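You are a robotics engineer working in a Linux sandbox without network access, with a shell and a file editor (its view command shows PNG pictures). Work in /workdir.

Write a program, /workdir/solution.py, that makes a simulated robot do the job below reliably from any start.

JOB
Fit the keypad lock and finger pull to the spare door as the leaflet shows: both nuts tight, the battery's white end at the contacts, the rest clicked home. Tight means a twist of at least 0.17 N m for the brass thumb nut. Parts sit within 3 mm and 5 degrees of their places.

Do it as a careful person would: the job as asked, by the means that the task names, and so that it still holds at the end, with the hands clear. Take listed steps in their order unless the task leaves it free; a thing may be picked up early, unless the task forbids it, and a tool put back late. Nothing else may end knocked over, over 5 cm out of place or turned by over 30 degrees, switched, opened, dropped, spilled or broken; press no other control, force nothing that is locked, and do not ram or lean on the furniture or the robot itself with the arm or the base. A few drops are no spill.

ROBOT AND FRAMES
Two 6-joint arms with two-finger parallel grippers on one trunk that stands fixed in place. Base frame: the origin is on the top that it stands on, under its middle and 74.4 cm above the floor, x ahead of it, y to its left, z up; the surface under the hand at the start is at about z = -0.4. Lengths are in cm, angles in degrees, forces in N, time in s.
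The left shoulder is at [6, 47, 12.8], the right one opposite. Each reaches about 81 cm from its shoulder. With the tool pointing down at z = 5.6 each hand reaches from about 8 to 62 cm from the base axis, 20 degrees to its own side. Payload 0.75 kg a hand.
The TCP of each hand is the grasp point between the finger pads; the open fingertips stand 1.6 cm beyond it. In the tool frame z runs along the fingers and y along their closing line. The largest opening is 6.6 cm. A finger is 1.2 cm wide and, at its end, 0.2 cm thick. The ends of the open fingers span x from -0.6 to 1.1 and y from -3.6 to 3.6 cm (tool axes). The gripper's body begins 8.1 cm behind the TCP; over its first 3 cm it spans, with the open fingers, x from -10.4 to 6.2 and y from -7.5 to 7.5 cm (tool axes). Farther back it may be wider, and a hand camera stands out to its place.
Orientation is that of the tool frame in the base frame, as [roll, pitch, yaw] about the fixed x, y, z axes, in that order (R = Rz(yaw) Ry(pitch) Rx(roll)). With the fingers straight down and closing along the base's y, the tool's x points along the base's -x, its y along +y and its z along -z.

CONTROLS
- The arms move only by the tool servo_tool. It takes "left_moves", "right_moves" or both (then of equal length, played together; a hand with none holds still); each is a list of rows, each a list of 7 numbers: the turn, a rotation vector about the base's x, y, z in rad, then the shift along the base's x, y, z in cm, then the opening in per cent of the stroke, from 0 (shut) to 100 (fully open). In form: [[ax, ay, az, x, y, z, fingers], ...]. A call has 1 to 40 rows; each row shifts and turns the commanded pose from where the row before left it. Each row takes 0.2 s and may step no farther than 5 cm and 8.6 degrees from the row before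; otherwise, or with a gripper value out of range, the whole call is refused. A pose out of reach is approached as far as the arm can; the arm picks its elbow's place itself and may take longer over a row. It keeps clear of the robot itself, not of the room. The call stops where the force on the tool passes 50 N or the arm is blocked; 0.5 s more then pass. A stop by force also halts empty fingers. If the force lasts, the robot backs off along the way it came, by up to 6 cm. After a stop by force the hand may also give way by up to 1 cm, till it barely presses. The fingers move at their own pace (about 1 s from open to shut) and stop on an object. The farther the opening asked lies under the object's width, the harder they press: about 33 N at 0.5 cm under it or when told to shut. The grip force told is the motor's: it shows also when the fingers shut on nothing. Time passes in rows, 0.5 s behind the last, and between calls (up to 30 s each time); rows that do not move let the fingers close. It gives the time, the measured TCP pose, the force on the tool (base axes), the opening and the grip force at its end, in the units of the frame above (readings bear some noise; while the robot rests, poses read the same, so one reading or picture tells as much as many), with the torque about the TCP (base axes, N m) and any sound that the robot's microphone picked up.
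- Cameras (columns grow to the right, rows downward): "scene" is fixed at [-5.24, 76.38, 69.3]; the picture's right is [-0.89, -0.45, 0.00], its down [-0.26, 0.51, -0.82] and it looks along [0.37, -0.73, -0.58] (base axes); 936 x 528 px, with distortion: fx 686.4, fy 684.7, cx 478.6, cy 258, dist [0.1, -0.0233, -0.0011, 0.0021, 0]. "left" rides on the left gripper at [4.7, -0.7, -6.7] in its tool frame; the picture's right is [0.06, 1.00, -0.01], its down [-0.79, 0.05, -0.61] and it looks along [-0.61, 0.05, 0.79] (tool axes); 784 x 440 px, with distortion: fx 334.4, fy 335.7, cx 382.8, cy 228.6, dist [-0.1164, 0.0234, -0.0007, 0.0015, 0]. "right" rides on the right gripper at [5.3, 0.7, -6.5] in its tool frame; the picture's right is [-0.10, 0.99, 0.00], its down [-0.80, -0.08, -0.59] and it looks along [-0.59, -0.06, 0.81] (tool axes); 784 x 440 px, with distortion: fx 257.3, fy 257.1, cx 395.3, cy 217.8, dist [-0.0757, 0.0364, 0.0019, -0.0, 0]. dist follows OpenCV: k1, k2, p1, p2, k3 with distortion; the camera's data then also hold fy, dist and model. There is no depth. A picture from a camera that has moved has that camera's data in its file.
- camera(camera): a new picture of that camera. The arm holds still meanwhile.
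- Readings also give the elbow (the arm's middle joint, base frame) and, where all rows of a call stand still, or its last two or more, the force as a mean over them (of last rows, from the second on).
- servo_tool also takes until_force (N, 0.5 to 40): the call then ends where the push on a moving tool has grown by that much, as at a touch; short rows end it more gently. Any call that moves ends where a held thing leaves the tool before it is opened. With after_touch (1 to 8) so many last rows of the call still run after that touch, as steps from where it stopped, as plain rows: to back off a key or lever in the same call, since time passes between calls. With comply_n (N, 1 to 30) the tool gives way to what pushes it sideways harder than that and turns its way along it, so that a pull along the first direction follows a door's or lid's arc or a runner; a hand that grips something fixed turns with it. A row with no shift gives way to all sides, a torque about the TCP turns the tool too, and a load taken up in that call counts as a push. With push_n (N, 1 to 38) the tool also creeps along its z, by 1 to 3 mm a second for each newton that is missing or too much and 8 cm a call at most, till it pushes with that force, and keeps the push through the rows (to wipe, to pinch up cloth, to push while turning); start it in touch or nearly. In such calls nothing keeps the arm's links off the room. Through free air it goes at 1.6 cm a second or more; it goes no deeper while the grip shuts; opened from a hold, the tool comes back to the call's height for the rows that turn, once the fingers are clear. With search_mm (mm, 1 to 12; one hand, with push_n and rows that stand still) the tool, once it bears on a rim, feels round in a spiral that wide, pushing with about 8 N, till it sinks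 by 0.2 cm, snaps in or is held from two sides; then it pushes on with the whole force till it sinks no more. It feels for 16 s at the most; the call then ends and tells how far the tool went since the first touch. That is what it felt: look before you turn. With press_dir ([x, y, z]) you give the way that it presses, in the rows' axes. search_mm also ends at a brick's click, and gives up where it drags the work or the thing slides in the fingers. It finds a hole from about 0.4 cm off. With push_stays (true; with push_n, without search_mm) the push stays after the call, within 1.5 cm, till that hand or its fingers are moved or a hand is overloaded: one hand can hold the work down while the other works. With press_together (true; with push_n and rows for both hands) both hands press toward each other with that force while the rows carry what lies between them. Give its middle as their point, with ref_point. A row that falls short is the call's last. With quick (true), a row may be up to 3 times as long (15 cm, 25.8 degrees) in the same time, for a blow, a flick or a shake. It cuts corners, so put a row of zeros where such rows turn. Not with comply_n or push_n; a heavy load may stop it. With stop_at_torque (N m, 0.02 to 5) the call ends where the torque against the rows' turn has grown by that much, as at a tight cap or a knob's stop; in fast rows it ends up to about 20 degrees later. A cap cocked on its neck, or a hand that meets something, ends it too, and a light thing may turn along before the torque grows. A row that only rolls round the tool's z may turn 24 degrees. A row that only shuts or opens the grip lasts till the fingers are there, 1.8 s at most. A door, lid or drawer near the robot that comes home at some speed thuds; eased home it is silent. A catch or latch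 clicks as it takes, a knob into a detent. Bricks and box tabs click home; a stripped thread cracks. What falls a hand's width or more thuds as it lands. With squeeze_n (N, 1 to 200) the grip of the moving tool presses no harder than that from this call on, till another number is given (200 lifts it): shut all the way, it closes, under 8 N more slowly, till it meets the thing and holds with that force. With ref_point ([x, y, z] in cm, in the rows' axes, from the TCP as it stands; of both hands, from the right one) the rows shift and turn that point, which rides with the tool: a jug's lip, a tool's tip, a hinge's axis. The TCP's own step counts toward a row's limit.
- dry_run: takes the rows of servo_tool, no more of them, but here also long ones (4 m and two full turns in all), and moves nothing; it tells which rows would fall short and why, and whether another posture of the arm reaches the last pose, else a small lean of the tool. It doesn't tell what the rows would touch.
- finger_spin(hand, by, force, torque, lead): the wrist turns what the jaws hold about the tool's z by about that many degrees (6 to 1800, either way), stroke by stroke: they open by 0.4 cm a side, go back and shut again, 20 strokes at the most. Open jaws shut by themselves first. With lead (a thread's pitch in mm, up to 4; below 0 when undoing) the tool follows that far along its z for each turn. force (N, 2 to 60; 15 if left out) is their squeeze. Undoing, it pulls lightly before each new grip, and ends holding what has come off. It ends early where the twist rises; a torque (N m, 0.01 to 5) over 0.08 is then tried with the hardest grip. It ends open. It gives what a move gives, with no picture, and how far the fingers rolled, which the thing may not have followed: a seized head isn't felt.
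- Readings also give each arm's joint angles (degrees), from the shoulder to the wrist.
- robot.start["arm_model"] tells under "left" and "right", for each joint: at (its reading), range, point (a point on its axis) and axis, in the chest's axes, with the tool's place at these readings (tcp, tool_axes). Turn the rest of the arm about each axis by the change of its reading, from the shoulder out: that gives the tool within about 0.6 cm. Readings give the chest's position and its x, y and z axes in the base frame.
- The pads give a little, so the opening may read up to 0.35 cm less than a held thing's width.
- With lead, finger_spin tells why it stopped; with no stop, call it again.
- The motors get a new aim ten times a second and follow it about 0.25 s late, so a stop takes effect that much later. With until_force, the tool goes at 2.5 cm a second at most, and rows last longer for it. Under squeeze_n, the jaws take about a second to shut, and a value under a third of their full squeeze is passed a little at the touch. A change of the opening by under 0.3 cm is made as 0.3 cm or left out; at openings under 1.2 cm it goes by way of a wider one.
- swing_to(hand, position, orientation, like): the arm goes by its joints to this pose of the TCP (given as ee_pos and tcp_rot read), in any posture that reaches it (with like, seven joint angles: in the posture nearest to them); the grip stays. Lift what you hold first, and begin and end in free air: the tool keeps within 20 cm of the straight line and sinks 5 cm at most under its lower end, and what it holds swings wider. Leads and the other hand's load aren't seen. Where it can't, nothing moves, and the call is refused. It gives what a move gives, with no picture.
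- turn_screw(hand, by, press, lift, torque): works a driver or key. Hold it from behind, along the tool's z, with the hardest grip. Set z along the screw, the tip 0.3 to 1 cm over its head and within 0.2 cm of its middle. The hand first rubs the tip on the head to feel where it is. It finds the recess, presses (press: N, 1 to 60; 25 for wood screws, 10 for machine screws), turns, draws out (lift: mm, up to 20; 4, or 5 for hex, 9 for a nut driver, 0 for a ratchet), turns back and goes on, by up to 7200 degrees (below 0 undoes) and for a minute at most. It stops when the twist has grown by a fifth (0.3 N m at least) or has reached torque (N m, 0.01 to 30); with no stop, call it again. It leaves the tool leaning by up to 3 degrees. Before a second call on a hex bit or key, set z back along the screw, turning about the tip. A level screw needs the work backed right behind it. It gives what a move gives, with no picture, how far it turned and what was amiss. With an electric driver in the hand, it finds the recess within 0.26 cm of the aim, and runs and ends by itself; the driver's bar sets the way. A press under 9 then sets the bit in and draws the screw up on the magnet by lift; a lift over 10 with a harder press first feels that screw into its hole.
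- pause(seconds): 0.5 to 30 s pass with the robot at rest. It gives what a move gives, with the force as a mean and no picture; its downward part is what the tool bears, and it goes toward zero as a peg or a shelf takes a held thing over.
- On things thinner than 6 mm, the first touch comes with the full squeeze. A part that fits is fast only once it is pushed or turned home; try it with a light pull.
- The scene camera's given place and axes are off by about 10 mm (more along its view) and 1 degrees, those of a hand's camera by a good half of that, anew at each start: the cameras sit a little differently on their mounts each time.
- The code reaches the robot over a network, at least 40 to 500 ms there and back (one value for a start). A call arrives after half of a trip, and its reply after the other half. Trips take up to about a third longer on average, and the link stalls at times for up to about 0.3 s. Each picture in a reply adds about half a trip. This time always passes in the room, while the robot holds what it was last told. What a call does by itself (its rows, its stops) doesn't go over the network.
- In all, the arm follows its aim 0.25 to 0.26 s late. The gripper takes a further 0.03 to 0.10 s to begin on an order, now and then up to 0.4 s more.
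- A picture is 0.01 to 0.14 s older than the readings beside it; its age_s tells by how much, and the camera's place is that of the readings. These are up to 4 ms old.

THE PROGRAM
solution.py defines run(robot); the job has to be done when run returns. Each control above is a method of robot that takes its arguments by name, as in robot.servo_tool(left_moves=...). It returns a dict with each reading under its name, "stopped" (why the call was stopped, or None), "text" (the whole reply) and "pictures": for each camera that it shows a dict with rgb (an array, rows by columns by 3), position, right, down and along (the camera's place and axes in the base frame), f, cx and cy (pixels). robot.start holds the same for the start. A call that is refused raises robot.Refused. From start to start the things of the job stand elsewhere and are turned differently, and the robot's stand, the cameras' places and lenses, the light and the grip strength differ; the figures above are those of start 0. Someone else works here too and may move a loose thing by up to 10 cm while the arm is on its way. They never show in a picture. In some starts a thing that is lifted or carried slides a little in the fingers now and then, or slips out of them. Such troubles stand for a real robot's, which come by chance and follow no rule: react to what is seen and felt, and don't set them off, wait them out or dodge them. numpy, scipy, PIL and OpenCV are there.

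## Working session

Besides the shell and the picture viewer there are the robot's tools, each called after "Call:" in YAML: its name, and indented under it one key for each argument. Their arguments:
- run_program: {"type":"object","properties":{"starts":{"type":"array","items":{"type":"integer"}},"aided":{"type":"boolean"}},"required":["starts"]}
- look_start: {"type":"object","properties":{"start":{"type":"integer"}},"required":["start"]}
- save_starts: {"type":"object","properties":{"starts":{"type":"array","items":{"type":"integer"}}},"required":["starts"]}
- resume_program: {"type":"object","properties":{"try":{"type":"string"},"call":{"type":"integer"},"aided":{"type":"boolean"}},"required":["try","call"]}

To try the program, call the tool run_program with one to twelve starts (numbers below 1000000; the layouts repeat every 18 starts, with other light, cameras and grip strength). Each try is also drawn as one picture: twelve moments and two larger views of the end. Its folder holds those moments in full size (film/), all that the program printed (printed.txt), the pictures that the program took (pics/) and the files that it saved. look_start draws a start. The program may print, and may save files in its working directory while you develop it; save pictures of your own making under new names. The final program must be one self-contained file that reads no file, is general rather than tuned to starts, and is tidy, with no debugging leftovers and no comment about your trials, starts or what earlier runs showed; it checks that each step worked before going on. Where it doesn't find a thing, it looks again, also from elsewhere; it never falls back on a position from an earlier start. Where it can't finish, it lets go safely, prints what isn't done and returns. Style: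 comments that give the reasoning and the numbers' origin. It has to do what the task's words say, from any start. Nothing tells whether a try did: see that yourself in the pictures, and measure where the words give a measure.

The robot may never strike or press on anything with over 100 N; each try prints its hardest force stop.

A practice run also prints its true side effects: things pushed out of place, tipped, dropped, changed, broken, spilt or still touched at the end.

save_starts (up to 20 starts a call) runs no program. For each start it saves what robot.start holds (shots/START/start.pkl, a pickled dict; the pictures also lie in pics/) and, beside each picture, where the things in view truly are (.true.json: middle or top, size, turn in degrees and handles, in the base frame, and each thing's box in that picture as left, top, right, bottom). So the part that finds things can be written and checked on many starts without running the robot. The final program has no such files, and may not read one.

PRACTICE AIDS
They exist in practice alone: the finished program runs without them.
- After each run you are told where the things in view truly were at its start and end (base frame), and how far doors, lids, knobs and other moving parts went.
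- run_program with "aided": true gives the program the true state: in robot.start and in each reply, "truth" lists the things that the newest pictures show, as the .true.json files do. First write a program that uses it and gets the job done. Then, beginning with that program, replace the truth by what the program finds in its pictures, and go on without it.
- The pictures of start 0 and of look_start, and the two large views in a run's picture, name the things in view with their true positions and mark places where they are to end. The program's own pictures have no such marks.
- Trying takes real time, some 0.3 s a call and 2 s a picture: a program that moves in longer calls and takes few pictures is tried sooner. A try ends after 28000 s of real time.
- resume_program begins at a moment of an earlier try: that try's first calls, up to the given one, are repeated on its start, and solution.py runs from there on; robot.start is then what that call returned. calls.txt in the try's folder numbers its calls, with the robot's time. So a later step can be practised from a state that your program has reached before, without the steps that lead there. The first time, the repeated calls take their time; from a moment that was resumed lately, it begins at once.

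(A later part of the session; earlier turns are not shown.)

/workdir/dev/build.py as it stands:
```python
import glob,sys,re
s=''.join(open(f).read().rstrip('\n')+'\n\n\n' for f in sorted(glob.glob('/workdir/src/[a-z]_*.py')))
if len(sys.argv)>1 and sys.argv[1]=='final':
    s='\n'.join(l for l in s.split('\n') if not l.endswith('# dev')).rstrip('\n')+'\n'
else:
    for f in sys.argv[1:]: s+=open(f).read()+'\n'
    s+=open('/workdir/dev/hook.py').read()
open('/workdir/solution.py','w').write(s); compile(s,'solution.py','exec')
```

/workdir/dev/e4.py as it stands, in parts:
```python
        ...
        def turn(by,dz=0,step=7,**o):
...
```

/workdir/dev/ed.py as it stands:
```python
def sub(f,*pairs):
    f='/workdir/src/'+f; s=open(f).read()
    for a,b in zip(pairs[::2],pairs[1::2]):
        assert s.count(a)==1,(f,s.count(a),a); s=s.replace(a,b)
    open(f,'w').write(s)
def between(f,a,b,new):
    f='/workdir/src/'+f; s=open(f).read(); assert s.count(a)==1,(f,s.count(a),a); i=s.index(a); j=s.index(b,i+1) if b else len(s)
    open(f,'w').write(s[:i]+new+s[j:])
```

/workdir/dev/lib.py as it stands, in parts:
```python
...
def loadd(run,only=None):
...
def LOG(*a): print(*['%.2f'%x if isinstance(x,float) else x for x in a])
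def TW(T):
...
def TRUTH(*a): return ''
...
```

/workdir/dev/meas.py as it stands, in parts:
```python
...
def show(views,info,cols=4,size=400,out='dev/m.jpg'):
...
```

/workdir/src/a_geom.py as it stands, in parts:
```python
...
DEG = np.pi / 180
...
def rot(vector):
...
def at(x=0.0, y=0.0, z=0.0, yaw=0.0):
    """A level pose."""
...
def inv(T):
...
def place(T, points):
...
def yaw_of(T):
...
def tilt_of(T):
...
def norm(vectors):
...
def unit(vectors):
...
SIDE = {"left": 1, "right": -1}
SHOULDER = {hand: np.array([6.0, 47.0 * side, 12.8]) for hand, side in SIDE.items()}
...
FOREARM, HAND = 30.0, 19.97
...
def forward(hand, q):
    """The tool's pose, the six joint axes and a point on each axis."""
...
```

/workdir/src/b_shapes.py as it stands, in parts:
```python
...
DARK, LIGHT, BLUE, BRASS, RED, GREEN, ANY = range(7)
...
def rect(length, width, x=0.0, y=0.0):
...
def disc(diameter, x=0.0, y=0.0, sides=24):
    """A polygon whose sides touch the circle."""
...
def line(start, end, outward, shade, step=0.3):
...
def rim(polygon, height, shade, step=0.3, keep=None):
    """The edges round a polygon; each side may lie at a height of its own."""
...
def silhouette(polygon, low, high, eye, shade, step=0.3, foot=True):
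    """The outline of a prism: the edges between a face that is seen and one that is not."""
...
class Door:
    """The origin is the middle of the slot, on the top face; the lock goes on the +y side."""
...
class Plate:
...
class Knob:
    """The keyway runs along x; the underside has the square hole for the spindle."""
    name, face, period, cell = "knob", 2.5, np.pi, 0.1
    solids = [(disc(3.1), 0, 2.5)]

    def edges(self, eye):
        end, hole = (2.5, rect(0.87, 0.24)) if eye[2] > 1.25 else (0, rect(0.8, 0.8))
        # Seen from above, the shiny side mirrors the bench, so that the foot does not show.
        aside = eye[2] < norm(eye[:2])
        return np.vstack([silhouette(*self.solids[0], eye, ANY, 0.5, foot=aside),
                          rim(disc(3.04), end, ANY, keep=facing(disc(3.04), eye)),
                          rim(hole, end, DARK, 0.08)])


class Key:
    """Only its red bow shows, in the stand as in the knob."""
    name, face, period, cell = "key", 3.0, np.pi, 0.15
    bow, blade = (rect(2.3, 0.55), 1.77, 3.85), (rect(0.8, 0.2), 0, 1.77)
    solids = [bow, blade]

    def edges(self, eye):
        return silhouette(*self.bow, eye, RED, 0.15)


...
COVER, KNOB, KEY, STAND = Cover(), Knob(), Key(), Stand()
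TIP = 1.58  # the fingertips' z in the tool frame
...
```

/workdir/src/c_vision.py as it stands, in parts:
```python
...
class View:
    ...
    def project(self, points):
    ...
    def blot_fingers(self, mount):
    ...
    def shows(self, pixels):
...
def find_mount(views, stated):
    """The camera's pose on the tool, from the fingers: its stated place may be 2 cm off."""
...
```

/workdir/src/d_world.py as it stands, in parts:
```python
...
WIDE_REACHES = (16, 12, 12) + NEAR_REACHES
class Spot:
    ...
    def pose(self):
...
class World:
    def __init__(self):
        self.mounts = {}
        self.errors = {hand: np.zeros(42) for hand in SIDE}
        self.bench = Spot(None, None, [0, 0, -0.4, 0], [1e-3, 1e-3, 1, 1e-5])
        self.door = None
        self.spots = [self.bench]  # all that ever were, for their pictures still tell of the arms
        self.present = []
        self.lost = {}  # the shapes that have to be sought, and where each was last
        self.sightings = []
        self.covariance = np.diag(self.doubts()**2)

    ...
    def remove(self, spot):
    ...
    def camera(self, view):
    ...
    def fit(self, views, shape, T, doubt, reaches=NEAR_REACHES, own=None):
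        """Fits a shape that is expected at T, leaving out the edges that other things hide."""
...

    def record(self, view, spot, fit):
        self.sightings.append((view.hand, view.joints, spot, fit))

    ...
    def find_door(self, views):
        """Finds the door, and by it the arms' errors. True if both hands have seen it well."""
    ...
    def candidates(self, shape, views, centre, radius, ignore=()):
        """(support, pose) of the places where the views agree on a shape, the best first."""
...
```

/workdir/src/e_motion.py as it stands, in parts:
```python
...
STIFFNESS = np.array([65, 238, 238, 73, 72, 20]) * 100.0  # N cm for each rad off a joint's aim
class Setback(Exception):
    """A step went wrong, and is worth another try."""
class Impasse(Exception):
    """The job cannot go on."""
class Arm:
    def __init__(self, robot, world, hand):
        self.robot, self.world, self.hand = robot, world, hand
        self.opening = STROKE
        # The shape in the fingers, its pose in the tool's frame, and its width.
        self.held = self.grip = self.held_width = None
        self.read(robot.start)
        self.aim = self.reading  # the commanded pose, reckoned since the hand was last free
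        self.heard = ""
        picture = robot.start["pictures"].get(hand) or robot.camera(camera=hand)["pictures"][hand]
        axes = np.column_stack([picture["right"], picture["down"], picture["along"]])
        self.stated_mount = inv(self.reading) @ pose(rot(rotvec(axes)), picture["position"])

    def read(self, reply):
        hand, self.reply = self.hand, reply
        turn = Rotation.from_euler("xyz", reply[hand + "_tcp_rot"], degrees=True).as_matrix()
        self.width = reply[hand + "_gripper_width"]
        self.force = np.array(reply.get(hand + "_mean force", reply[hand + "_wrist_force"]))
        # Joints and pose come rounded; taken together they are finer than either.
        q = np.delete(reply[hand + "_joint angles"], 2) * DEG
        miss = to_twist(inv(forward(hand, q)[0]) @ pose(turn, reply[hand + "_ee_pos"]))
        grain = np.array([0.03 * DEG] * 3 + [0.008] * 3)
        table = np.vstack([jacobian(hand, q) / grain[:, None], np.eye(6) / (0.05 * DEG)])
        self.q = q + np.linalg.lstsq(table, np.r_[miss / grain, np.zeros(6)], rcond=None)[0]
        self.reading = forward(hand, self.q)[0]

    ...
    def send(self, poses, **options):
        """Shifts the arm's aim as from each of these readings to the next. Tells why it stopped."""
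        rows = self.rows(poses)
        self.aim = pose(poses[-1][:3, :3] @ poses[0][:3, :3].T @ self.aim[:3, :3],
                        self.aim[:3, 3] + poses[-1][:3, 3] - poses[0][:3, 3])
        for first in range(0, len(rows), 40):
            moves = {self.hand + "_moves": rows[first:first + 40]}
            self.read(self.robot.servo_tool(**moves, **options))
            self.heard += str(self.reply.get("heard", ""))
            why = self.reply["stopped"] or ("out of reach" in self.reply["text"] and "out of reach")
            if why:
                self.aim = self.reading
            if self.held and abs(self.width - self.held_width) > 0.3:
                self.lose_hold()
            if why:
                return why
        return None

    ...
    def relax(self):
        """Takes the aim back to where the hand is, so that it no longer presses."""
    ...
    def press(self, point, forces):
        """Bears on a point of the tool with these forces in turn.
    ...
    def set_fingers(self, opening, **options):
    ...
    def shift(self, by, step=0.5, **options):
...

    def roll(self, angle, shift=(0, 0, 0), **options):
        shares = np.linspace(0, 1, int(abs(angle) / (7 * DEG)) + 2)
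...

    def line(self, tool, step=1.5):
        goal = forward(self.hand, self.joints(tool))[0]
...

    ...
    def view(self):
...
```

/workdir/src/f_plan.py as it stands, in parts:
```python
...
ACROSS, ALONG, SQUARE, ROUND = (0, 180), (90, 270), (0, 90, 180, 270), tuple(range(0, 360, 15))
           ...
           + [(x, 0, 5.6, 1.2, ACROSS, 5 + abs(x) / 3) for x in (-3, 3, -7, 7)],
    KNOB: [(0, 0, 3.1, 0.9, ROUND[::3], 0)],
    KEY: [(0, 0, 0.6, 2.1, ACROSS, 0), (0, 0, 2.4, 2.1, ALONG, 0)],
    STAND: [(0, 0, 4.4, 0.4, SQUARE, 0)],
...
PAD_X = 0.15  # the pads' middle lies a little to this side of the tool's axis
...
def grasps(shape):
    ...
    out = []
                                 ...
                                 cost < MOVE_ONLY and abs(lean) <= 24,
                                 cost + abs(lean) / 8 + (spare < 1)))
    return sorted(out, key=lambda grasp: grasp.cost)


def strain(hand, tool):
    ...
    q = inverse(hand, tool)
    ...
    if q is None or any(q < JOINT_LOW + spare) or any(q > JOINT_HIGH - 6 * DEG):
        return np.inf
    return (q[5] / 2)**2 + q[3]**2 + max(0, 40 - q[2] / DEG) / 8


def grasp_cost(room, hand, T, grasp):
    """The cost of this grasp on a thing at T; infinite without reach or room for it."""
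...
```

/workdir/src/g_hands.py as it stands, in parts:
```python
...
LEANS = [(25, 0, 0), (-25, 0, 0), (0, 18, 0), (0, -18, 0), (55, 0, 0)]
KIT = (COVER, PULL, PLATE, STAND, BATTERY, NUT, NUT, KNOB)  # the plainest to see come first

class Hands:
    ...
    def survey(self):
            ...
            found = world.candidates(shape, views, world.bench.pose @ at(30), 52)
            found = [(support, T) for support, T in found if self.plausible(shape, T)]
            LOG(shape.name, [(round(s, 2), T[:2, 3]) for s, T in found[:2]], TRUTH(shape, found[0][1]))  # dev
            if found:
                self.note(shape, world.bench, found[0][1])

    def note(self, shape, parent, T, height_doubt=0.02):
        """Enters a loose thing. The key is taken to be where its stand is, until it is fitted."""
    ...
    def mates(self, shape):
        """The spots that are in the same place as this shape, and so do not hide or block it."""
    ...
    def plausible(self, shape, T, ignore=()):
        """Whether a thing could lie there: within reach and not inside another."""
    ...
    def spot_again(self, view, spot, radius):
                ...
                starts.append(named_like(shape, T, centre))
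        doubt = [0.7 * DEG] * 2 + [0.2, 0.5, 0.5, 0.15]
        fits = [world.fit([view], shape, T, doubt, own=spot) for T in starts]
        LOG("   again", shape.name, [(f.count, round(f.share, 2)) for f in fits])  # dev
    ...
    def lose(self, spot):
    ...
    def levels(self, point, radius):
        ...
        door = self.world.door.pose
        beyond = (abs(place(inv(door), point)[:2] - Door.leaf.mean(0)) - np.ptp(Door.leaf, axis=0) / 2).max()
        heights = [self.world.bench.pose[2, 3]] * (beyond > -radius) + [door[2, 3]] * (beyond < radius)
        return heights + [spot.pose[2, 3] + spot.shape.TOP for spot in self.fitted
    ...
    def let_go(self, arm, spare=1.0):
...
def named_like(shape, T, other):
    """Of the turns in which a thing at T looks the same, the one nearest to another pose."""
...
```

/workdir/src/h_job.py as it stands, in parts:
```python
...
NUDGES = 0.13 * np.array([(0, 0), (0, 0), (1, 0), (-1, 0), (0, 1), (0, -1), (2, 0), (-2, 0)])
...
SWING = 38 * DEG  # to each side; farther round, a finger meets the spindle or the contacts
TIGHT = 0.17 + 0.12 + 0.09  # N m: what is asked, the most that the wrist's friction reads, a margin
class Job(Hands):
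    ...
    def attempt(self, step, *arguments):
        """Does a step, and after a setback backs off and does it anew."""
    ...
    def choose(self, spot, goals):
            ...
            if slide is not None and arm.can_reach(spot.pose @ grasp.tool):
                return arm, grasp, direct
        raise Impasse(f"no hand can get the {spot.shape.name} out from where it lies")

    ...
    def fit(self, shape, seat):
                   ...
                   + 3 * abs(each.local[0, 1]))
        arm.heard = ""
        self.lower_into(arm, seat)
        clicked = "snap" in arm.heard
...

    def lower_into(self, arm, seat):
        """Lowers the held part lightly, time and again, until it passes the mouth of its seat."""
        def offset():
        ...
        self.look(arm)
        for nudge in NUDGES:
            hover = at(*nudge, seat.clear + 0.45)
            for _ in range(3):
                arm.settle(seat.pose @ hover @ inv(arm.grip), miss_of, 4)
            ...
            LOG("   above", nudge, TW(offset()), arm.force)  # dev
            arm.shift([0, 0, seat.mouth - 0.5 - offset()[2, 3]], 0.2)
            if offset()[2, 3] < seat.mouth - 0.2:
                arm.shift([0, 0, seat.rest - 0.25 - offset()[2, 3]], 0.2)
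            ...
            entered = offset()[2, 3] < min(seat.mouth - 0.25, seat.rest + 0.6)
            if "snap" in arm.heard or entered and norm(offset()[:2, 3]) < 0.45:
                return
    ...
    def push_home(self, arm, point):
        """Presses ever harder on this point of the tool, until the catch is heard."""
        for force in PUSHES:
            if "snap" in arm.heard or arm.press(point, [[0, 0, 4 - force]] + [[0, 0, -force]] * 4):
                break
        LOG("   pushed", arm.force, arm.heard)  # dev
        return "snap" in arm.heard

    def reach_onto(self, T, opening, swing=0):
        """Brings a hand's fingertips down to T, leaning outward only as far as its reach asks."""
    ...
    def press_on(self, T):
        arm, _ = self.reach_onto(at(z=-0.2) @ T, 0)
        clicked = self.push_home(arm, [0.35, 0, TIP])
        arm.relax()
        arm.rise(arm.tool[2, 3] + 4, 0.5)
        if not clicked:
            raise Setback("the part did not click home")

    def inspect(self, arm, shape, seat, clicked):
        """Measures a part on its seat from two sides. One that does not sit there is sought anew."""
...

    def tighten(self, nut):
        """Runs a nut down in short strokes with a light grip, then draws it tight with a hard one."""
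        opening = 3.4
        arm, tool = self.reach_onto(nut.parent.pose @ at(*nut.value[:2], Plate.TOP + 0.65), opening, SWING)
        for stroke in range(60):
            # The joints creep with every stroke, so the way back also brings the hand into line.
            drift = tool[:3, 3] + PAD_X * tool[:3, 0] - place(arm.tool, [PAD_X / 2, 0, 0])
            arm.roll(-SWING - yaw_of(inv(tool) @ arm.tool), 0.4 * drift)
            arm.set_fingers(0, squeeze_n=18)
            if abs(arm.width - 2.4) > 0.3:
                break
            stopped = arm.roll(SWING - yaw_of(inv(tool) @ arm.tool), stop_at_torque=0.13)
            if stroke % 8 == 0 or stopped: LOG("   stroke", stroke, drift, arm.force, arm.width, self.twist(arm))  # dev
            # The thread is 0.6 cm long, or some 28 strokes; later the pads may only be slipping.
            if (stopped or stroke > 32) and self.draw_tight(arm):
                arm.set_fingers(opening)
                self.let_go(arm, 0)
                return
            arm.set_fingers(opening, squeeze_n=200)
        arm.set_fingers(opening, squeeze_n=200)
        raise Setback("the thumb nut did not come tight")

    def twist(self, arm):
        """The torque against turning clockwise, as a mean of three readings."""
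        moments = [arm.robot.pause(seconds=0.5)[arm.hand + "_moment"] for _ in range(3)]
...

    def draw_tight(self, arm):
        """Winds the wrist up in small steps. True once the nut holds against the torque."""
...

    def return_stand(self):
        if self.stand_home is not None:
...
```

```bash
cd /workdir && cp -r src dev/src_ctx4 && python - <<'E'
exec(open('dev/ed.py').read())
between('b_shapes.py','    solids = [(disc(3.1), 0, 2.5)]','class Key:','''    solids = [(disc(3.2), 0, 2.5)]
    band = (disc(3.2, sides=12), 0, 2.25)
    top = np.vstack([rim(disc(2.95), 2.5, ANY), rim(rect(0.845, 0.225), 2.5, DARK, 0.08)])

    def edges(self, eye):
        # Seen from above, the shiny side mirrors the bench, so that the foot does not show.
        rows = silhouette(*self.band, eye, ANY, 0.5, foot=eye[2] < 1.3 * norm(eye[:2]))
        if eye[2] > self.face:
            return np.vstack([self.top, rows[rows[:, 2] < 2.2]])
        return np.vstack([rows, rim(rect(0.8, 0.8), 0, DARK, 0.15)]) if eye[2] < 0 else rows


''')
sub('d_world.py','''        self.sightings = []
''','''        self.heard = ""  # the sounds since this was last cleared
        self.sightings = []
''','''    def record(self, view''','''    def agreement(self, views, shape, T, doubt):
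        """The share of a shape's edges that agree at about this pose, in the best three views."""
        views = [view for view in views if view.shows(view.project(place(inv(self.camera(view)), T[:3, 3])))]
        fits = sorted((self.fit([view], shape, T, doubt) for view in views), key=lambda fit: -fit.merit)
        return np.mean([fit.share for fit in fits[:3] if fit.count > 15] or [0])

    def record(self, view''')
sub('e_motion.py','''        self.heard = ""
''','','''            self.heard += str(self.reply.get("heard", ""))
''','','''        self.width = reply[hand + "_gripper_width"]
''','''        self.width = reply[hand + "_gripper_width"]
        self.world.heard += str(reply.get("heard", ""))
''')
between('e_motion.py','    def roll(self','    def line(self','''    def turn(self, by, shift=(0, 0, 0), **options):
        shares = np.linspace(0, 1, int(norm(by) / (7 * DEG)) + 2)
        return self.send([pose(rot(by * share), np.multiply(shift, share)) for share in shares], **options)

''')
sub('f_plan.py','abs(lean) / 8','abs(lean) / 5','KNOB: [(0, 0, 3.1, 0.9, ROUND[::3], 0)]','KNOB: [(0, 0, 3.2, 0.9, ROUND[1::2], 0)]',
 'KEY: [(0, 0, 0.6, 2.1, ACROSS, 0), (0, 0, 2.4, 2.1, ALONG, 0)]','KEY: [(0, 0, 2.4, 2.1, ALONG, 0)]',
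 '''        return np.inf
    return (q[5]''','''        return np.inf
    links = np.linspace(SHOULDER[hand], place(tool, [0, 0, -HAND]), 12)
    if norm(links[:, :2]).min() < 13:  # the arm would brush the robot's mast
        return np.inf
    return (q[5]''')
sub('g_hands.py','''            found = [(support, T) for support, T in found if self.plausible(shape, T)]
            LOG(shape.name, [(round(s, 2), T[:2, 3]) for s, T in found[:2]], TRUTH(shape, found[0][1]))  # dev
''','''            found = [(support, T) for support, T in found if self.plausible(shape, T)][:4]
            found = sorted(((support * world.agreement(views, shape, T, LEVEL_DOUBT), T) for support, T in found),
                           key=lambda item: -item[0])
            LOG(shape.name, [(round(s, 2), T[:2, 3]) for s, T in found[:2]], TRUTH(shape, found[0][1]))  # dev
''','''        doubt = [0.7 * DEG] * 2 + [0.2, 0.5, 0.5, 0.15]
        fits = [world.fit([view], shape, T, doubt, own=spot) for T in starts]''','''        fits = [world.fit([view], shape, T, LEVEL_DOUBT, own=spot) for T in starts]''',
'KIT = (COVER','LEVEL_DOUBT = (0.7 * DEG, 0.7 * DEG, 0.2, 0.5, 0.5, 0.15)  # of a rough find that stands upright\nKIT = (COVER',
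'''        beyond = (abs(place(inv(door), point)[:2] - Door.leaf.mean(0)) - np.ptp(Door.leaf, axis=0) / 2).max()
''','''        beyond = float(max(abs(place(inv(door), point)[:2] - Door.leaf.mean(0)) - np.ptp(Door.leaf, axis=0) / 2))
''')
between('h_job.py','''        arm.heard = ""
        self.lower_into''','    def lower_into','''        self.world.heard = ""
        self.lower_into(arm, seat)
        if seat.thumb and not seat.rest:
            self.push_home(arm, arm.grip[:3, 3])
        arm.relax()
        self.let_go(arm)
        for presses in range(4):
            clicked = "snap" in self.world.heard
            spot = self.inspect(arm, shape, seat, clicked)
            # A part that is seen to be down after two full pushes is home, though no click was heard.
            if clicked or not seat.thumb or presses > 1 and spot.value[2] < spot.guess[2] + 0.1:
                return spot
            arm = self.attempt(self.press_on, spot.pose @ at(*seat.thumb))
            self.world.remove(self.fitted.pop())
        self.lose(spot)

''')
sub('h_job.py','''        for nudge in NUDGES:
            hover = at(*nudge, seat.clear + 0.45)
''','''        # Going down, the hand strays about 0.7 mm from its shoulder; each try tells how far here.
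        strays = [-0.07 * unit(place(inv(seat.pose), SHOULDER[arm.hand])[:2])]
        for nudge in NUDGES:
            hover = at(*(nudge - np.mean(strays, axis=0)), seat.clear + 0.45)
''','''            arm.shift([0, 0, seat.mouth - 0.5 - offset()[2, 3]], 0.2)
''','''            above = offset()
            arm.shift([0, 0, seat.mouth - 0.5 - above[2, 3]], 0.2)
            strays.append((offset() - above)[:2, 3])
            LOG("   stray", strays[0], strays[-1])  # dev
''','if "snap" in arm.heard or entered','if "snap" in self.world.heard or entered',
'''            if "snap" in arm.heard or arm.press(point, [[0, 0, 4 - force]] + [[0, 0, -force]] * 4):
                break
        LOG("   pushed", arm.force, arm.heard)  # dev
        return "snap" in arm.heard
''','''            if ("snap" in self.world.heard or norm(arm.force) > 41
                    or arm.press(point, [[0, 0, 4 - force]] + [[0, 0, -force]] * 4)):
                break
        LOG("   pushed", arm.force, self.world.heard)  # dev
''','''        arm.heard = ""
''','','''        clicked = self.push_home(arm, [0.35, 0, TIP])
''','''        self.push_home(arm, [0.35, 0, TIP])
''','''        if not clicked:
            raise Setback("the part did not click home")
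''','''        return arm
''')
between('h_job.py','    def tighten','    def twist','''    def tighten(self, nut):
        """Runs a nut down in short strokes with a light grip, then draws it tight with a hard one."""
        opening = 3.4
        arm, tool = self.reach_onto(nut.parent.pose @ at(*nut.value[:2], Plate.TOP + 0.65), opening, SWING)
        axis = arm.reading[:3, 2]  # one for all strokes, or the aim would come to lean
        for stroke in range(60):
            # The joints creep with every stroke, so the way back also brings the hand into line.
            drift = place(tool, [PAD_X, 0, 0]) - place(arm.tool, [PAD_X / 2, 0, 0])
            arm.turn(axis * (-SWING - yaw_of(inv(tool) @ arm.tool)), 0.25 * drift * (abs(drift) > 0.1))
            arm.set_fingers(0, squeeze_n=16)
            if abs(arm.width - 2.4) > 0.3:
                break
            stopped = arm.turn(axis * (SWING - yaw_of(inv(tool) @ arm.tool)), stop_at_torque=0.15)
            if stroke % 8 == 0 or stopped: LOG("   stroke", stroke, TW(inv(tool) @ arm.tool), arm.force, arm.width, stopped)  # dev
            # The thread is 0.6 cm long, or some 28 strokes; later the pads may only be slipping.
            if (stopped or stroke > 31) and self.draw_tight(arm, axis):
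                arm.set_fingers(opening)
                self.let_go(arm, 0)
                return
            arm.set_fingers(opening, squeeze_n=200)
        arm.set_fingers(opening, squeeze_n=200)
        raise Setback("the thumb nut did not come tight")

''')
between('h_job.py','    def draw_tight','    def return_stand','''    def draw_tight(self, arm, axis):
        """Winds the wrist up in small steps. True once the nut holds against the torque."""
        arm.set_fingers(0, squeeze_n=200)
        for step in range(20):
            missing = TIGHT - self.twist(arm)
            LOG("   twist", TIGHT - missing, arm.q[5] / DEG)  # dev
            if missing < 0 or step > 4 and missing > TIGHT / 2:
                break
            arm.turn(axis * (missing + 0.05) * 100 / STIFFNESS[5])
        return missing < 0

''')
E
grep -n "heard" src/*.py | grep -v world; cat > dev/t30.py <<'E'
exec(open('dev/lib.py').read())
class _D: pass
for run in sys.argv[1:]:
    A,log=loadd(run,range(64)); A=A[:16]; W=World()
    for h in SIDE:
        vs=[v for v in A if v.hand==h]; p=vs[0].lens; st=inv(forward(h,vs[0].joints)[0])@pose(np.column_stack([p['right'],p['down'],p['along']]),p['position'])
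        W.mounts[h]=inv(find_mount([v for v in vs if v.width>1.5][:4],st).pose)
        for v in vs: v.blot_fingers(W.mounts[h])
    W.find_door(A); H=Hands.__new__(Hands); H.world=W; H.fitted=[]; T_={}
    for v in A:
        for k,l in v.truth.items(): T_.setdefault(k,[]).extend(l)
    t0=time.time(); o=[]
    for shape in KIT:
        f=[(s,T) for s,T in W.candidates(shape,A,W.bench.pose@at(30),52) if H.plausible(shape,T)][:4]
        f=sorted([(s,W.agreement(A,shape,T,LEVEL_DOUBT),T) for s,T in f],key=lambda x:-x[0]*x[1]); H.note(shape,W.bench,f[0][2])
        ok=lambda T:'+' if min([norm(T[:2,3]-t[:2,3]) for t in T_.get(shape.name.split()[-1],[])] or [9])<2.5 else '-'
        o.append(type(shape).__name__[:2]+' '+' '.join(f'{ok(T)}{s*100:.0f}/{a*100:.0f}' for s,a,T in f[:2]))
    print(run[4:],'|'.join(o),round(time.time()-t0))
E
(python dev/t30.py 024_start5 024_start8 024_start4 024_start11 012_start3 012_start7 & python dev/t30.py 012_start10 012_start12 012_start13 012_start14 012_start17 ; wait) 2>&1 | tail -14
```

```text
src/h_job.py:160:            # A part that is seen to be down after two full pushes is home, though no click was heard.
src/h_job.py:204:        """Presses ever harder on this point of the tool, until the catch is heard."""
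Still running in the background as job /tmp/bash_jobs.1000/ba0df7eb9046 (pid 5274).
```

```bash
cd /workdir && top -bn1 | head -12; kill -- -5274; sleep 1; export OPENBLAS_NUM_THREADS=1 OMP_NUM_THREADS=1; sed -i '1i import os; os.environ["OPENBLAS_NUM_THREADS"]="1"' dev/lib.py; python dev/build.py; (timeout 400 python -u dev/t30.py 024_start5 024_start8 024_start4 024_start11 012_start3 012_start7 & timeout 400 python -u dev/t30.py 012_start10 012_start12 012_start13 012_start14 012_start17 ; wait) 2>&1 | tail -14
```

```text
top - 00:50:46 up  4:23,  0 users,  load average: 1.21, 1.86, 1.20
Tasks: 77 total, 2 running, 75 sleep, 0 d-sleep, 0 stopped, 0 zombie
%Cpu(s): 50.0 us,  2.4 sy,  0.0 ni, 47.6 id,  0.0 wa,  0.0 hi,  0.0 si,  0.0 st 
MiB Mem :   3987.2 total,   3161.4 free,    595.4 used,    455.3 buff/cache     
MiB Swap:      0.0 total,      0.0 free,      0.0 used.   3391.8 avail Mem 

  PID USER      PR  NI    VIRT    RES    SHR S  %CPU  %MEM     TIME+ COMMAND
 5283 agent     20   0  736492 280576  50528 R  99.2   6.9   9:47.95 python3.13
    1 root      10 -10   65392  13408  10020 S   0.0   0.3   0:43.46 process_a+
    2 root      20   0       0      0      0 S   0.0   0.0   0:00.00 kthreadd
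    3 root      20   0       0      0      0 S   0.0   0.0   0:00.00 pool_work+
    4 root       0 -20       0      0      0 I   0.0   0.0   0:00.00 kworker/R+
start5 Co +42/97 -43/34|Pu +127/92 +61/40|Pl +125/99 -90/82|St +102/100 +53/89|Ba +90/98 +40/48|Nu +100/84 +78/86|Nu +110/87 +50/32|Kn +117/97 +46/51 95
start10 Co +62/96 +34/82|Pu +131/99 +67/71|Pl +119/96 -86/81|St +79/95 -18/64|Ba +120/85 +54/86|Nu +139/95 +115/80|Nu +115/80 +43/44|Kn +87/96 -27/65 97
start12 Co +111/100 -59/71|Pu +91/96 +73/91|Pl +113/94 -86/78|St +92/100 +60/94|Ba +111/94 +41/57|Nu +147/97 +140/95|Nu +140/95 +49/46|Kn +126/96 -20/57 88
start8 Co +116/99 -61/66|Pu +145/99 +81/96|Pl +117/93 -77/78|St +86/97 +45/75|Ba +84/85 +28/44|Nu +100/89 +98/85|Nu +98/85 -15/36|Kn +87/90 -25/38 105
start13 Co +82/98 -44/82|Pu +121/99 +69/90|Pl +115/98 -84/86|St +42/96 +14/56|Ba +83/92 +33/80|Nu +126/100 +102/85|Nu +102/85 -7/35|Kn +43/79 -33/59 78
start4 Co +75/98 +40/33|Pu +150/99 +71/35|Pl +76/95 -54/70|St +89/100 +47/51|Ba +94/94 +43/58|Nu +117/83 +119/78|Nu +119/78 -47/37|Kn +97/94 +31/58 93
start14 Co +78/97 +46/58|Pu +114/98 +78/94|Pl +102/94 -78/85|St +74/99 +30/95|Ba +114/94 +52/65|Nu +119/99 +112/94|Nu +112/94 +67/64|Kn +80/98 -29/54 98
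```

```bash
cd /workdir && python - <<'E'
exec(open('dev/ed.py').read())
between('g_hands.py','''            fits = [world.fit(views, shape, T, [0.15]''','''        raise Impasse(f"the {shape.name} was not found")''','''            fits = [world.fit(views, shape, T, [0.15] * 3 + [0.7] * 3, WIDE_REACHES[:-2]) for T in starts]
            found = [(world.agreement(views, shape, T, [DEG] * 3 + [0.15] * 3), T)
                     for T in (world.camera(views[0]) @ fit.pose for fit in fits)
                     if self.plausible(shape, T, self.mates(shape))]
            LOG("   search", shape.name, point, [(round(s * 100), round(tilt_of(T) / DEG)) for s, T in found])  # dev
            share, T = max(found, key=lambda item: item[0], default=(0, None))
            if share > 0.7:
                LOG("   found", T[:3, 3], TRUTH(shape, T))  # dev
                world.lost.pop(shape, None)
                parent = world.door if T[2, 3] > world.door.pose[2, 3] - 2 else world.bench
                if tilt_of(T) < 4 * DEG:
                    T = named_like(shape, at(*T[:3, 3], yaw_of(T)), T if last is None else last)
                return self.note(shape, parent, T, 0.1)
''')
E
python dev/build.py
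```

```text
(no output)
```

Call:
run_program:
  starts: [18,19,21,22,23,24,25,26]
  aided: true

```text
start 18: the program ran to its end; ended at 542 s after 253 calls; force stops 0; side effects: none; picture: runs/025_start18/film.png
truly, at the start (base frame, cm): lock plate middle [16.9, 31.3, 1.8], turned -61.0 degrees; blue finger pull middle [64.1, -20.5, 0.6], turned -114.0 degrees; brass thumb nut middle [43.7, -30.6, 0.3], turned -1.0 degrees; brass thumb nut middle [33.1, 27.3, 0.3], turned -107.0 degrees; green block battery middle [33.2, -35.2, 0.5], turned -122.0 degrees; keypad cover middle [2.9, 12.4, 1.2], turned 103.0 degrees; silver lock knob middle [21.4, -27.4, 0.9], turned -69.0 degrees; red master key middle [45.3, -37.5, 2.3], turned -72.0 degrees; keypad lock leaflet middle [58.6, 32.5, 13.1], turned -75.0 degrees; key stand middle [45.3, -37.5, 0.5], turned -67.0 degrees
truly, at the end (base frame, cm): lock plate middle [16.9, 31.3, 1.8], turned -61.0 degrees; blue finger pull middle [68.4, -17.5, 0.6], turned -126.0 degrees; brass thumb nut middle [43.7, -30.6, 0.3], turned -1.0 degrees; brass thumb nut middle [33.1, 27.3, 0.3], turned -107.0 degrees; green block battery middle [33.2, -35.2, 0.5], turned -122.0 degrees; keypad cover middle [2.9, 12.4, 1.2], turned 103.0 degrees; silver lock knob middle [21.4, -27.4, 0.9], turned -69.0 degrees; red master key middle [45.3, -37.5, 2.3], turned -72.0 degrees; key stand middle [45.3, -37.5, 0.5], turned -67.0 degrees; keypad lock leaflet middle [58.6, 32.5, 13.1], turned -75.0 degrees
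Trying again: the fingers did not get round the finger pull.
Trying again: the fingers did not get round the finger pull.
Trying again: the finger pull is no longer where it was.
Trying again: the fingers did not get round the finger pull.
Trying again: the finger pull is no longer where it was.
Trying again: the fingers did not get round the finger pull.
Trying again: the finger pull is no longer where it was.
Trying again: the fingers did not get round the finger pull.
Stopping: the fingers did not get round the finger pull.
Not done: finger pull, lock plate, near nut, far nut, battery, keypad cover, knob, key, key stand back in its place.

start 19: the program ran to its end; ended at 3526 s after 2372 calls; force stops 0; side effects: none; picture: runs/025_start19/film.png
truly, at the start (base frame, cm): lock plate middle [37.4, 15.1, 1.5], turned 105.0 degrees; blue finger pull middle [53.2, -31.8, 0.3], turned -78.0 degrees; brass thumb nut middle [9.6, -24.1, 0.0], turned 8.0 degrees; brass thumb nut middle [28.8, -26.9, 0.0], turned 20.0 degrees; green block battery middle [39.2, 26.5, 0.2], turned -137.0 degrees; keypad cover middle [8.2, 29.9, 0.9], turned 130.0 degrees; silver lock knob middle [14.4, -26.9, 0.6], turned -179.0 degrees; red master key middle [22.3, -43.3, 2.0], turned 77.0 degrees; key stand middle [22.3, -43.3, 0.2], turned -103.0 degrees; keypad lock leaflet middle [66.3, 22.7, 13.6], turned -91.0 degrees
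truly, at the end (base frame, cm): lock plate middle [36.5, 7.1, 5.3], turned -90.0 degrees; blue finger pull middle [36.3, -0.4, 2.7], turned -92.0 degrees; brass thumb nut middle [29.8, 7.3, 4.8], turned -29.0 degrees; brass thumb nut middle [43.0, 7.0, 4.8], turned -25.0 degrees; green block battery middle [46.6, 28.8, 0.2], turned -149.0 degrees; keypad cover middle [8.2, 29.9, 0.9], turned 130.0 degrees; silver lock knob middle [14.4, -26.9, 0.6], turned -179.0 degrees; red master key middle [22.3, -43.3, 2.0], turned 77.0 degrees; key stand middle [22.3, -43.3, 0.2], turned -103.0 degrees
Trying again: the thumb nut did not come tight.
Trying again: the battery is no longer where it was.
Stopping: no hand can get the battery out from where it lies.
Not done: battery, keypad cover, knob, key, key stand back in its place.

start 21: the program ran to its end; ended at 299 s after 159 calls; force stops 0; side effects: none; picture: runs/025_start21/film.png
truly, at the start (base frame, cm): lock plate middle [30.3, 18.4, 1.4], turned -112.0 degrees; blue finger pull middle [36.1, -23.2, 0.2], turned 36.0 degrees; brass thumb nut middle [38.4, 29.9, -0.1], turned 31.0 degrees; brass thumb nut middle [20.6, -29.5, -0.1], turned -79.0 degrees; green block battery middle [12.3, -27.8, 0.1], turned 99.0 degrees; keypad cover middle [20.9, 30.9, 0.7], turned -100.0 degrees; silver lock knob middle [27.4, -23.2, 0.4], turned 105.0 degrees; red master key middle [22.5, -39.5, 1.8], turned 85.0 degrees; keypad lock leaflet middle [61.6, 16.9, 12.2], turned -88.0 degrees; key stand middle [22.5, -39.5, 0.1], turned -95.0 degrees
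truly, at the end (base frame, cm): lock plate middle [30.3, 18.4, 1.4], turned -112.0 degrees; blue finger pull middle [32.0, 4.6, 2.5], turned 90.0 degrees; brass thumb nut middle [20.6, -29.5, -0.1], turned -79.0 degrees; green block battery middle [12.3, -27.8, 0.1], turned 99.0 degrees; keypad cover middle [20.9, 30.9, 0.7], turned -100.0 degrees; silver lock knob middle [27.4, -23.2, 0.4], turned 105.0 degrees; red master key middle [22.5, -39.5, 1.8], turned 85.0 degrees; key stand middle [22.5, -39.5, 0.1], turned -95.0 degrees
Trying again: the right arm was stopped: out of reach.
Stopping: no hand can get the lock plate out from where it lies.
Not done: lock plate, near nut, far nut, battery, keypad cover, knob, key, key stand back in its place.

start 22: the program ran to its end; ended at 4430 s after 3474 calls; force stops 1, the hardest at 50 N; side effects: none; picture: runs/025_start22/film.png
truly, at the start (base frame, cm): lock plate middle [3.3, 30.0, 1.3], turned 71.0 degrees; blue finger pull middle [33.8, -32.7, 0.1], turned -142.0 degrees; brass thumb nut middle [16.9, -26.1, -0.2], turned -14.0 degrees; brass thumb nut middle [33.4, -18.4, -0.2], turned -9.0 degrees; green block battery middle [42.5, 33.7, -0.1], turned -15.0 degrees; keypad cover middle [31.4, 49.0, 0.6], turned 30.0 degrees; silver lock knob middle [12.1, -12.8, 0.3], turned -113.0 degrees; red master key middle [20.8, -31.8, 1.7], turned 97.0 degrees; keypad lock leaflet middle [60.2, 32.0, 11.8], turned -87.0 degrees; key stand middle [20.8, -31.8, 0.0], turned -83.0 degrees
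truly, at the end (base frame, cm): lock plate middle [30.2, 14.6, 5.1], turned -84.0 degrees; blue finger pull middle [30.9, 7.1, 2.4], turned -84.0 degrees; keypad cover middle [30.2, 14.6, 4.7], turned -84.0 degrees; silver lock knob middle [26.8, 14.3, 7.5], turned 95.0 degrees; red master key middle [22.5, -7.6, 3.2], turned 94.0 degrees; keypad lock leaflet middle [60.2, 32.0, 11.8], turned -87.0 degrees
Trying again: the thumb nut is no longer where it was.
Trying again: the thumb nut did not come tight.
Trying again: the thumb nut did not come tight.
Trying again: the keypad cover has slipped from the fingers.
Trying again: the key does not go into its seat.
Trying again: the key is no longer where it was.
Stopping: no hand can get the key out from where it lies.
Not done: key, key stand back in its place.

start 23: the program ran to its end; ended at 5394 s after 3576 calls; force stops 0; side effects: lock battery was dropped, not set down; picture: runs/025_start23/film.png
truly, at the start (base frame, cm): lock plate middle [30.2, 33.4, 1.4], turned -141.0 degrees; blue finger pull middle [48.2, -17.2, 0.2], turned -115.0 degrees; brass thumb nut middle [17.9, -18.0, -0.1], turned 38.0 degrees; brass thumb nut middle [16.9, -8.5, -0.1], turned -40.0 degrees; green block battery middle [46.6, 35.0, 0.1], turned 117.0 degrees; keypad cover middle [30.0, 50.5, 0.8], turned 80.0 degrees; silver lock knob middle [37.5, -32.7, 0.5], turned -139.0 degrees; red master key middle [31.4, -27.0, 1.9], turned 102.0 degrees; key stand middle [31.4, -27.0, 0.1], turned -78.0 degrees; keypad lock leaflet middle [64.3, 29.7, 13.3], turned -86.0 degrees
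truly, at the end (base frame, cm): lock plate middle [36.5, 18.5, 5.2], turned -85.0 degrees; blue finger pull middle [37.0, 10.9, 2.5], turned 95.0 degrees; brass thumb nut middle [29.8, 17.8, 4.7], turned 0.0 degrees; brass thumb nut middle [43.0, 18.9, 4.7], turned -89.0 degrees; green block battery middle [46.3, 38.6, 0.5], turned 121.0 degrees; keypad cover middle [30.0, 50.5, 0.8], turned 80.0 degrees; silver lock knob middle [37.5, -32.7, 0.5], turned -139.0 degrees; red master key middle [31.4, -27.0, 1.9], turned 102.0 degrees; key stand middle [31.4, -27.0, 0.1], turned -78.0 degrees; keypad lock leaflet middle [64.3, 29.7, 13.3], turned -86.0 degrees
Trying again: the thumb nut did not come tight.
Trying again: the thumb nut did not come tight.
Trying again: the thumb nut did not come tight.
Trying again: the thumb nut is no longer where it was.
Trying again: the battery has slipped from the fingers.
Stopping: no hand can get the battery out from where it lies.
Not done: battery, keypad cover, knob, key, key stand back in its place.

start 24: the program ran to its end; ended at 325 s after 181 calls; force stops 0; side effects: none; picture: runs/025_start24/film.png
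truly, at the start (base frame, cm): lock plate middle [35.5, 7.6, 1.5], turned 130.0 degrees; blue finger pull middle [35.5, -50.4, 0.3], turned -7.0 degrees; brass thumb nut middle [4.6, -18.4, 0.0], turned 93.0 degrees; brass thumb nut middle [15.5, -29.5, 0.0], turned 38.0 degrees; green block battery middle [55.1, 12.1, 0.2], turned 16.0 degrees; keypad cover middle [40.5, 27.6, 0.9], turned 26.0 degrees; silver lock knob middle [20.0, -45.3, 0.6], turned -48.0 degrees; red master key middle [28.8, -40.3, 2.0], turned 90.0 degrees; key stand middle [28.8, -40.3, 0.2], turned -90.0 degrees; keypad lock leaflet middle [67.8, -2.3, 12.8], turned -100.0 degrees
truly, at the end (base frame, cm): lock plate middle [36.9, 0.7, 5.3], turned -98.0 degrees; blue finger pull middle [35.9, -6.7, 2.6], turned 82.0 degrees; brass thumb nut middle [4.6, -18.4, 0.0], turned 93.0 degrees; brass thumb nut middle [15.5, -29.5, 0.0], turned 38.0 degrees; green block battery middle [55.1, 12.1, 0.2], turned 16.0 degrees; keypad cover middle [40.5, 27.6, 0.9], turned 26.0 degrees; silver lock knob middle [20.0, -45.3, 0.6], turned -48.0 degrees; red master key middle [28.8, -40.3, 2.0], turned 90.0 degrees; key stand middle [28.8, -40.3, 0.2], turned -90.0 degrees
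Stopping: no hand can get the thumb nut out from where it lies.
Not done: near nut, far nut, battery, keypad cover, knob, key, key stand back in its place.

start 25: the program ran to its end; ended at 4881 s after 2810 calls; force stops 0; side effects: none; picture: runs/025_start25/film.png
truly, at the start (base frame, cm): lock plate middle [38.8, 14.2, 2.2], turned 41.0 degrees; blue finger pull middle [33.0, -32.0, 1.0], turned -144.0 degrees; brass thumb nut middle [4.6, -19.3, 0.7], turned -79.0 degrees; brass thumb nut middle [14.9, -33.7, 0.7], turned 77.0 degrees; green block battery middle [25.8, -41.9, 0.9], turned -27.0 degrees; keypad cover middle [33.3, 36.1, 1.6], turned -39.0 degrees; silver lock knob middle [46.3, 30.9, 1.3], turned 122.0 degrees; red master key middle [41.8, -43.0, 2.7], turned 92.0 degrees; key stand middle [41.8, -43.0, 0.9], turned -88.0 degrees; keypad lock leaflet middle [65.1, 17.3, 13.2], turned -90.0 degrees
truly, at the end (base frame, cm): lock plate middle [35.9, 3.0, 6.0], turned -92.0 degrees; blue finger pull middle [35.5, -4.4, 3.3], turned -92.0 degrees; keypad cover middle [35.9, 3.0, 5.7], turned -93.0 degrees; silver lock knob middle [32.5, 3.2, 8.5], turned 88.0 degrees; red master key middle [32.6, 3.2, 10.7], turned 88.0 degrees; key stand middle [41.1, -43.0, 0.9], turned -88.0 degrees
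Trying again: the thumb nut is no longer where it was.
Trying again: the right arm was stopped: out of reach.
Trying again: the thumb nut did not come tight.
Trying again: the thumb nut did not come tight.
Trying again: the thumb nut did not come tight.
Trying again: the thumb nut did not come tight.
Trying again: the thumb nut did not come tight.
Trying again: the thumb nut did not come tight.
Trying again: the thumb nut did not come tight.
Trying again: the thumb nut did not come tight.
Trying again: the right arm was stopped: out of reach.
The lock and the pull are fitted.

start 26: the program ran to its end; ended at 3166 s after 2243 calls; force stops 0; side effects: none; picture: runs/025_start26/film.png
truly, at the start (base frame, cm): lock plate middle [39.3, 25.1, 2.2], turned -101.0 degrees; blue finger pull middle [32.2, -25.1, 1.0], turned -91.0 degrees; brass thumb nut middle [14.0, -25.8, 0.7], turned 22.0 degrees; green block battery middle [11.7, -15.0, 0.8], turned 0.0 degrees; keypad cover middle [19.8, 30.3, 1.5], turned -35.0 degrees; silver lock knob middle [51.0, 33.7, 1.2], turned 10.0 degrees; red master key middle [32.6, -40.6, 2.6], turned 91.0 degrees; keypad lock leaflet middle [70.4, 13.5, 13.6], turned -97.0 degrees; key stand middle [32.6, -40.6, 0.9], turned -94.0 degrees
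truly, at the end (base frame, cm): lock plate middle [37.7, 8.8, 6.0], turned -97.0 degrees; blue finger pull middle [36.8, 1.4, 3.3], turned 83.0 degrees; keypad cover middle [37.7, 8.8, 5.6], turned -97.0 degrees; silver lock knob middle [34.3, 9.3, 8.4], turned -98.0 degrees; red master key middle [34.3, 9.3, 10.5], turned 82.0 degrees; key stand middle [32.6, -40.6, 0.9], turned -94.0 degrees
The lock and the pull are fitted.
```

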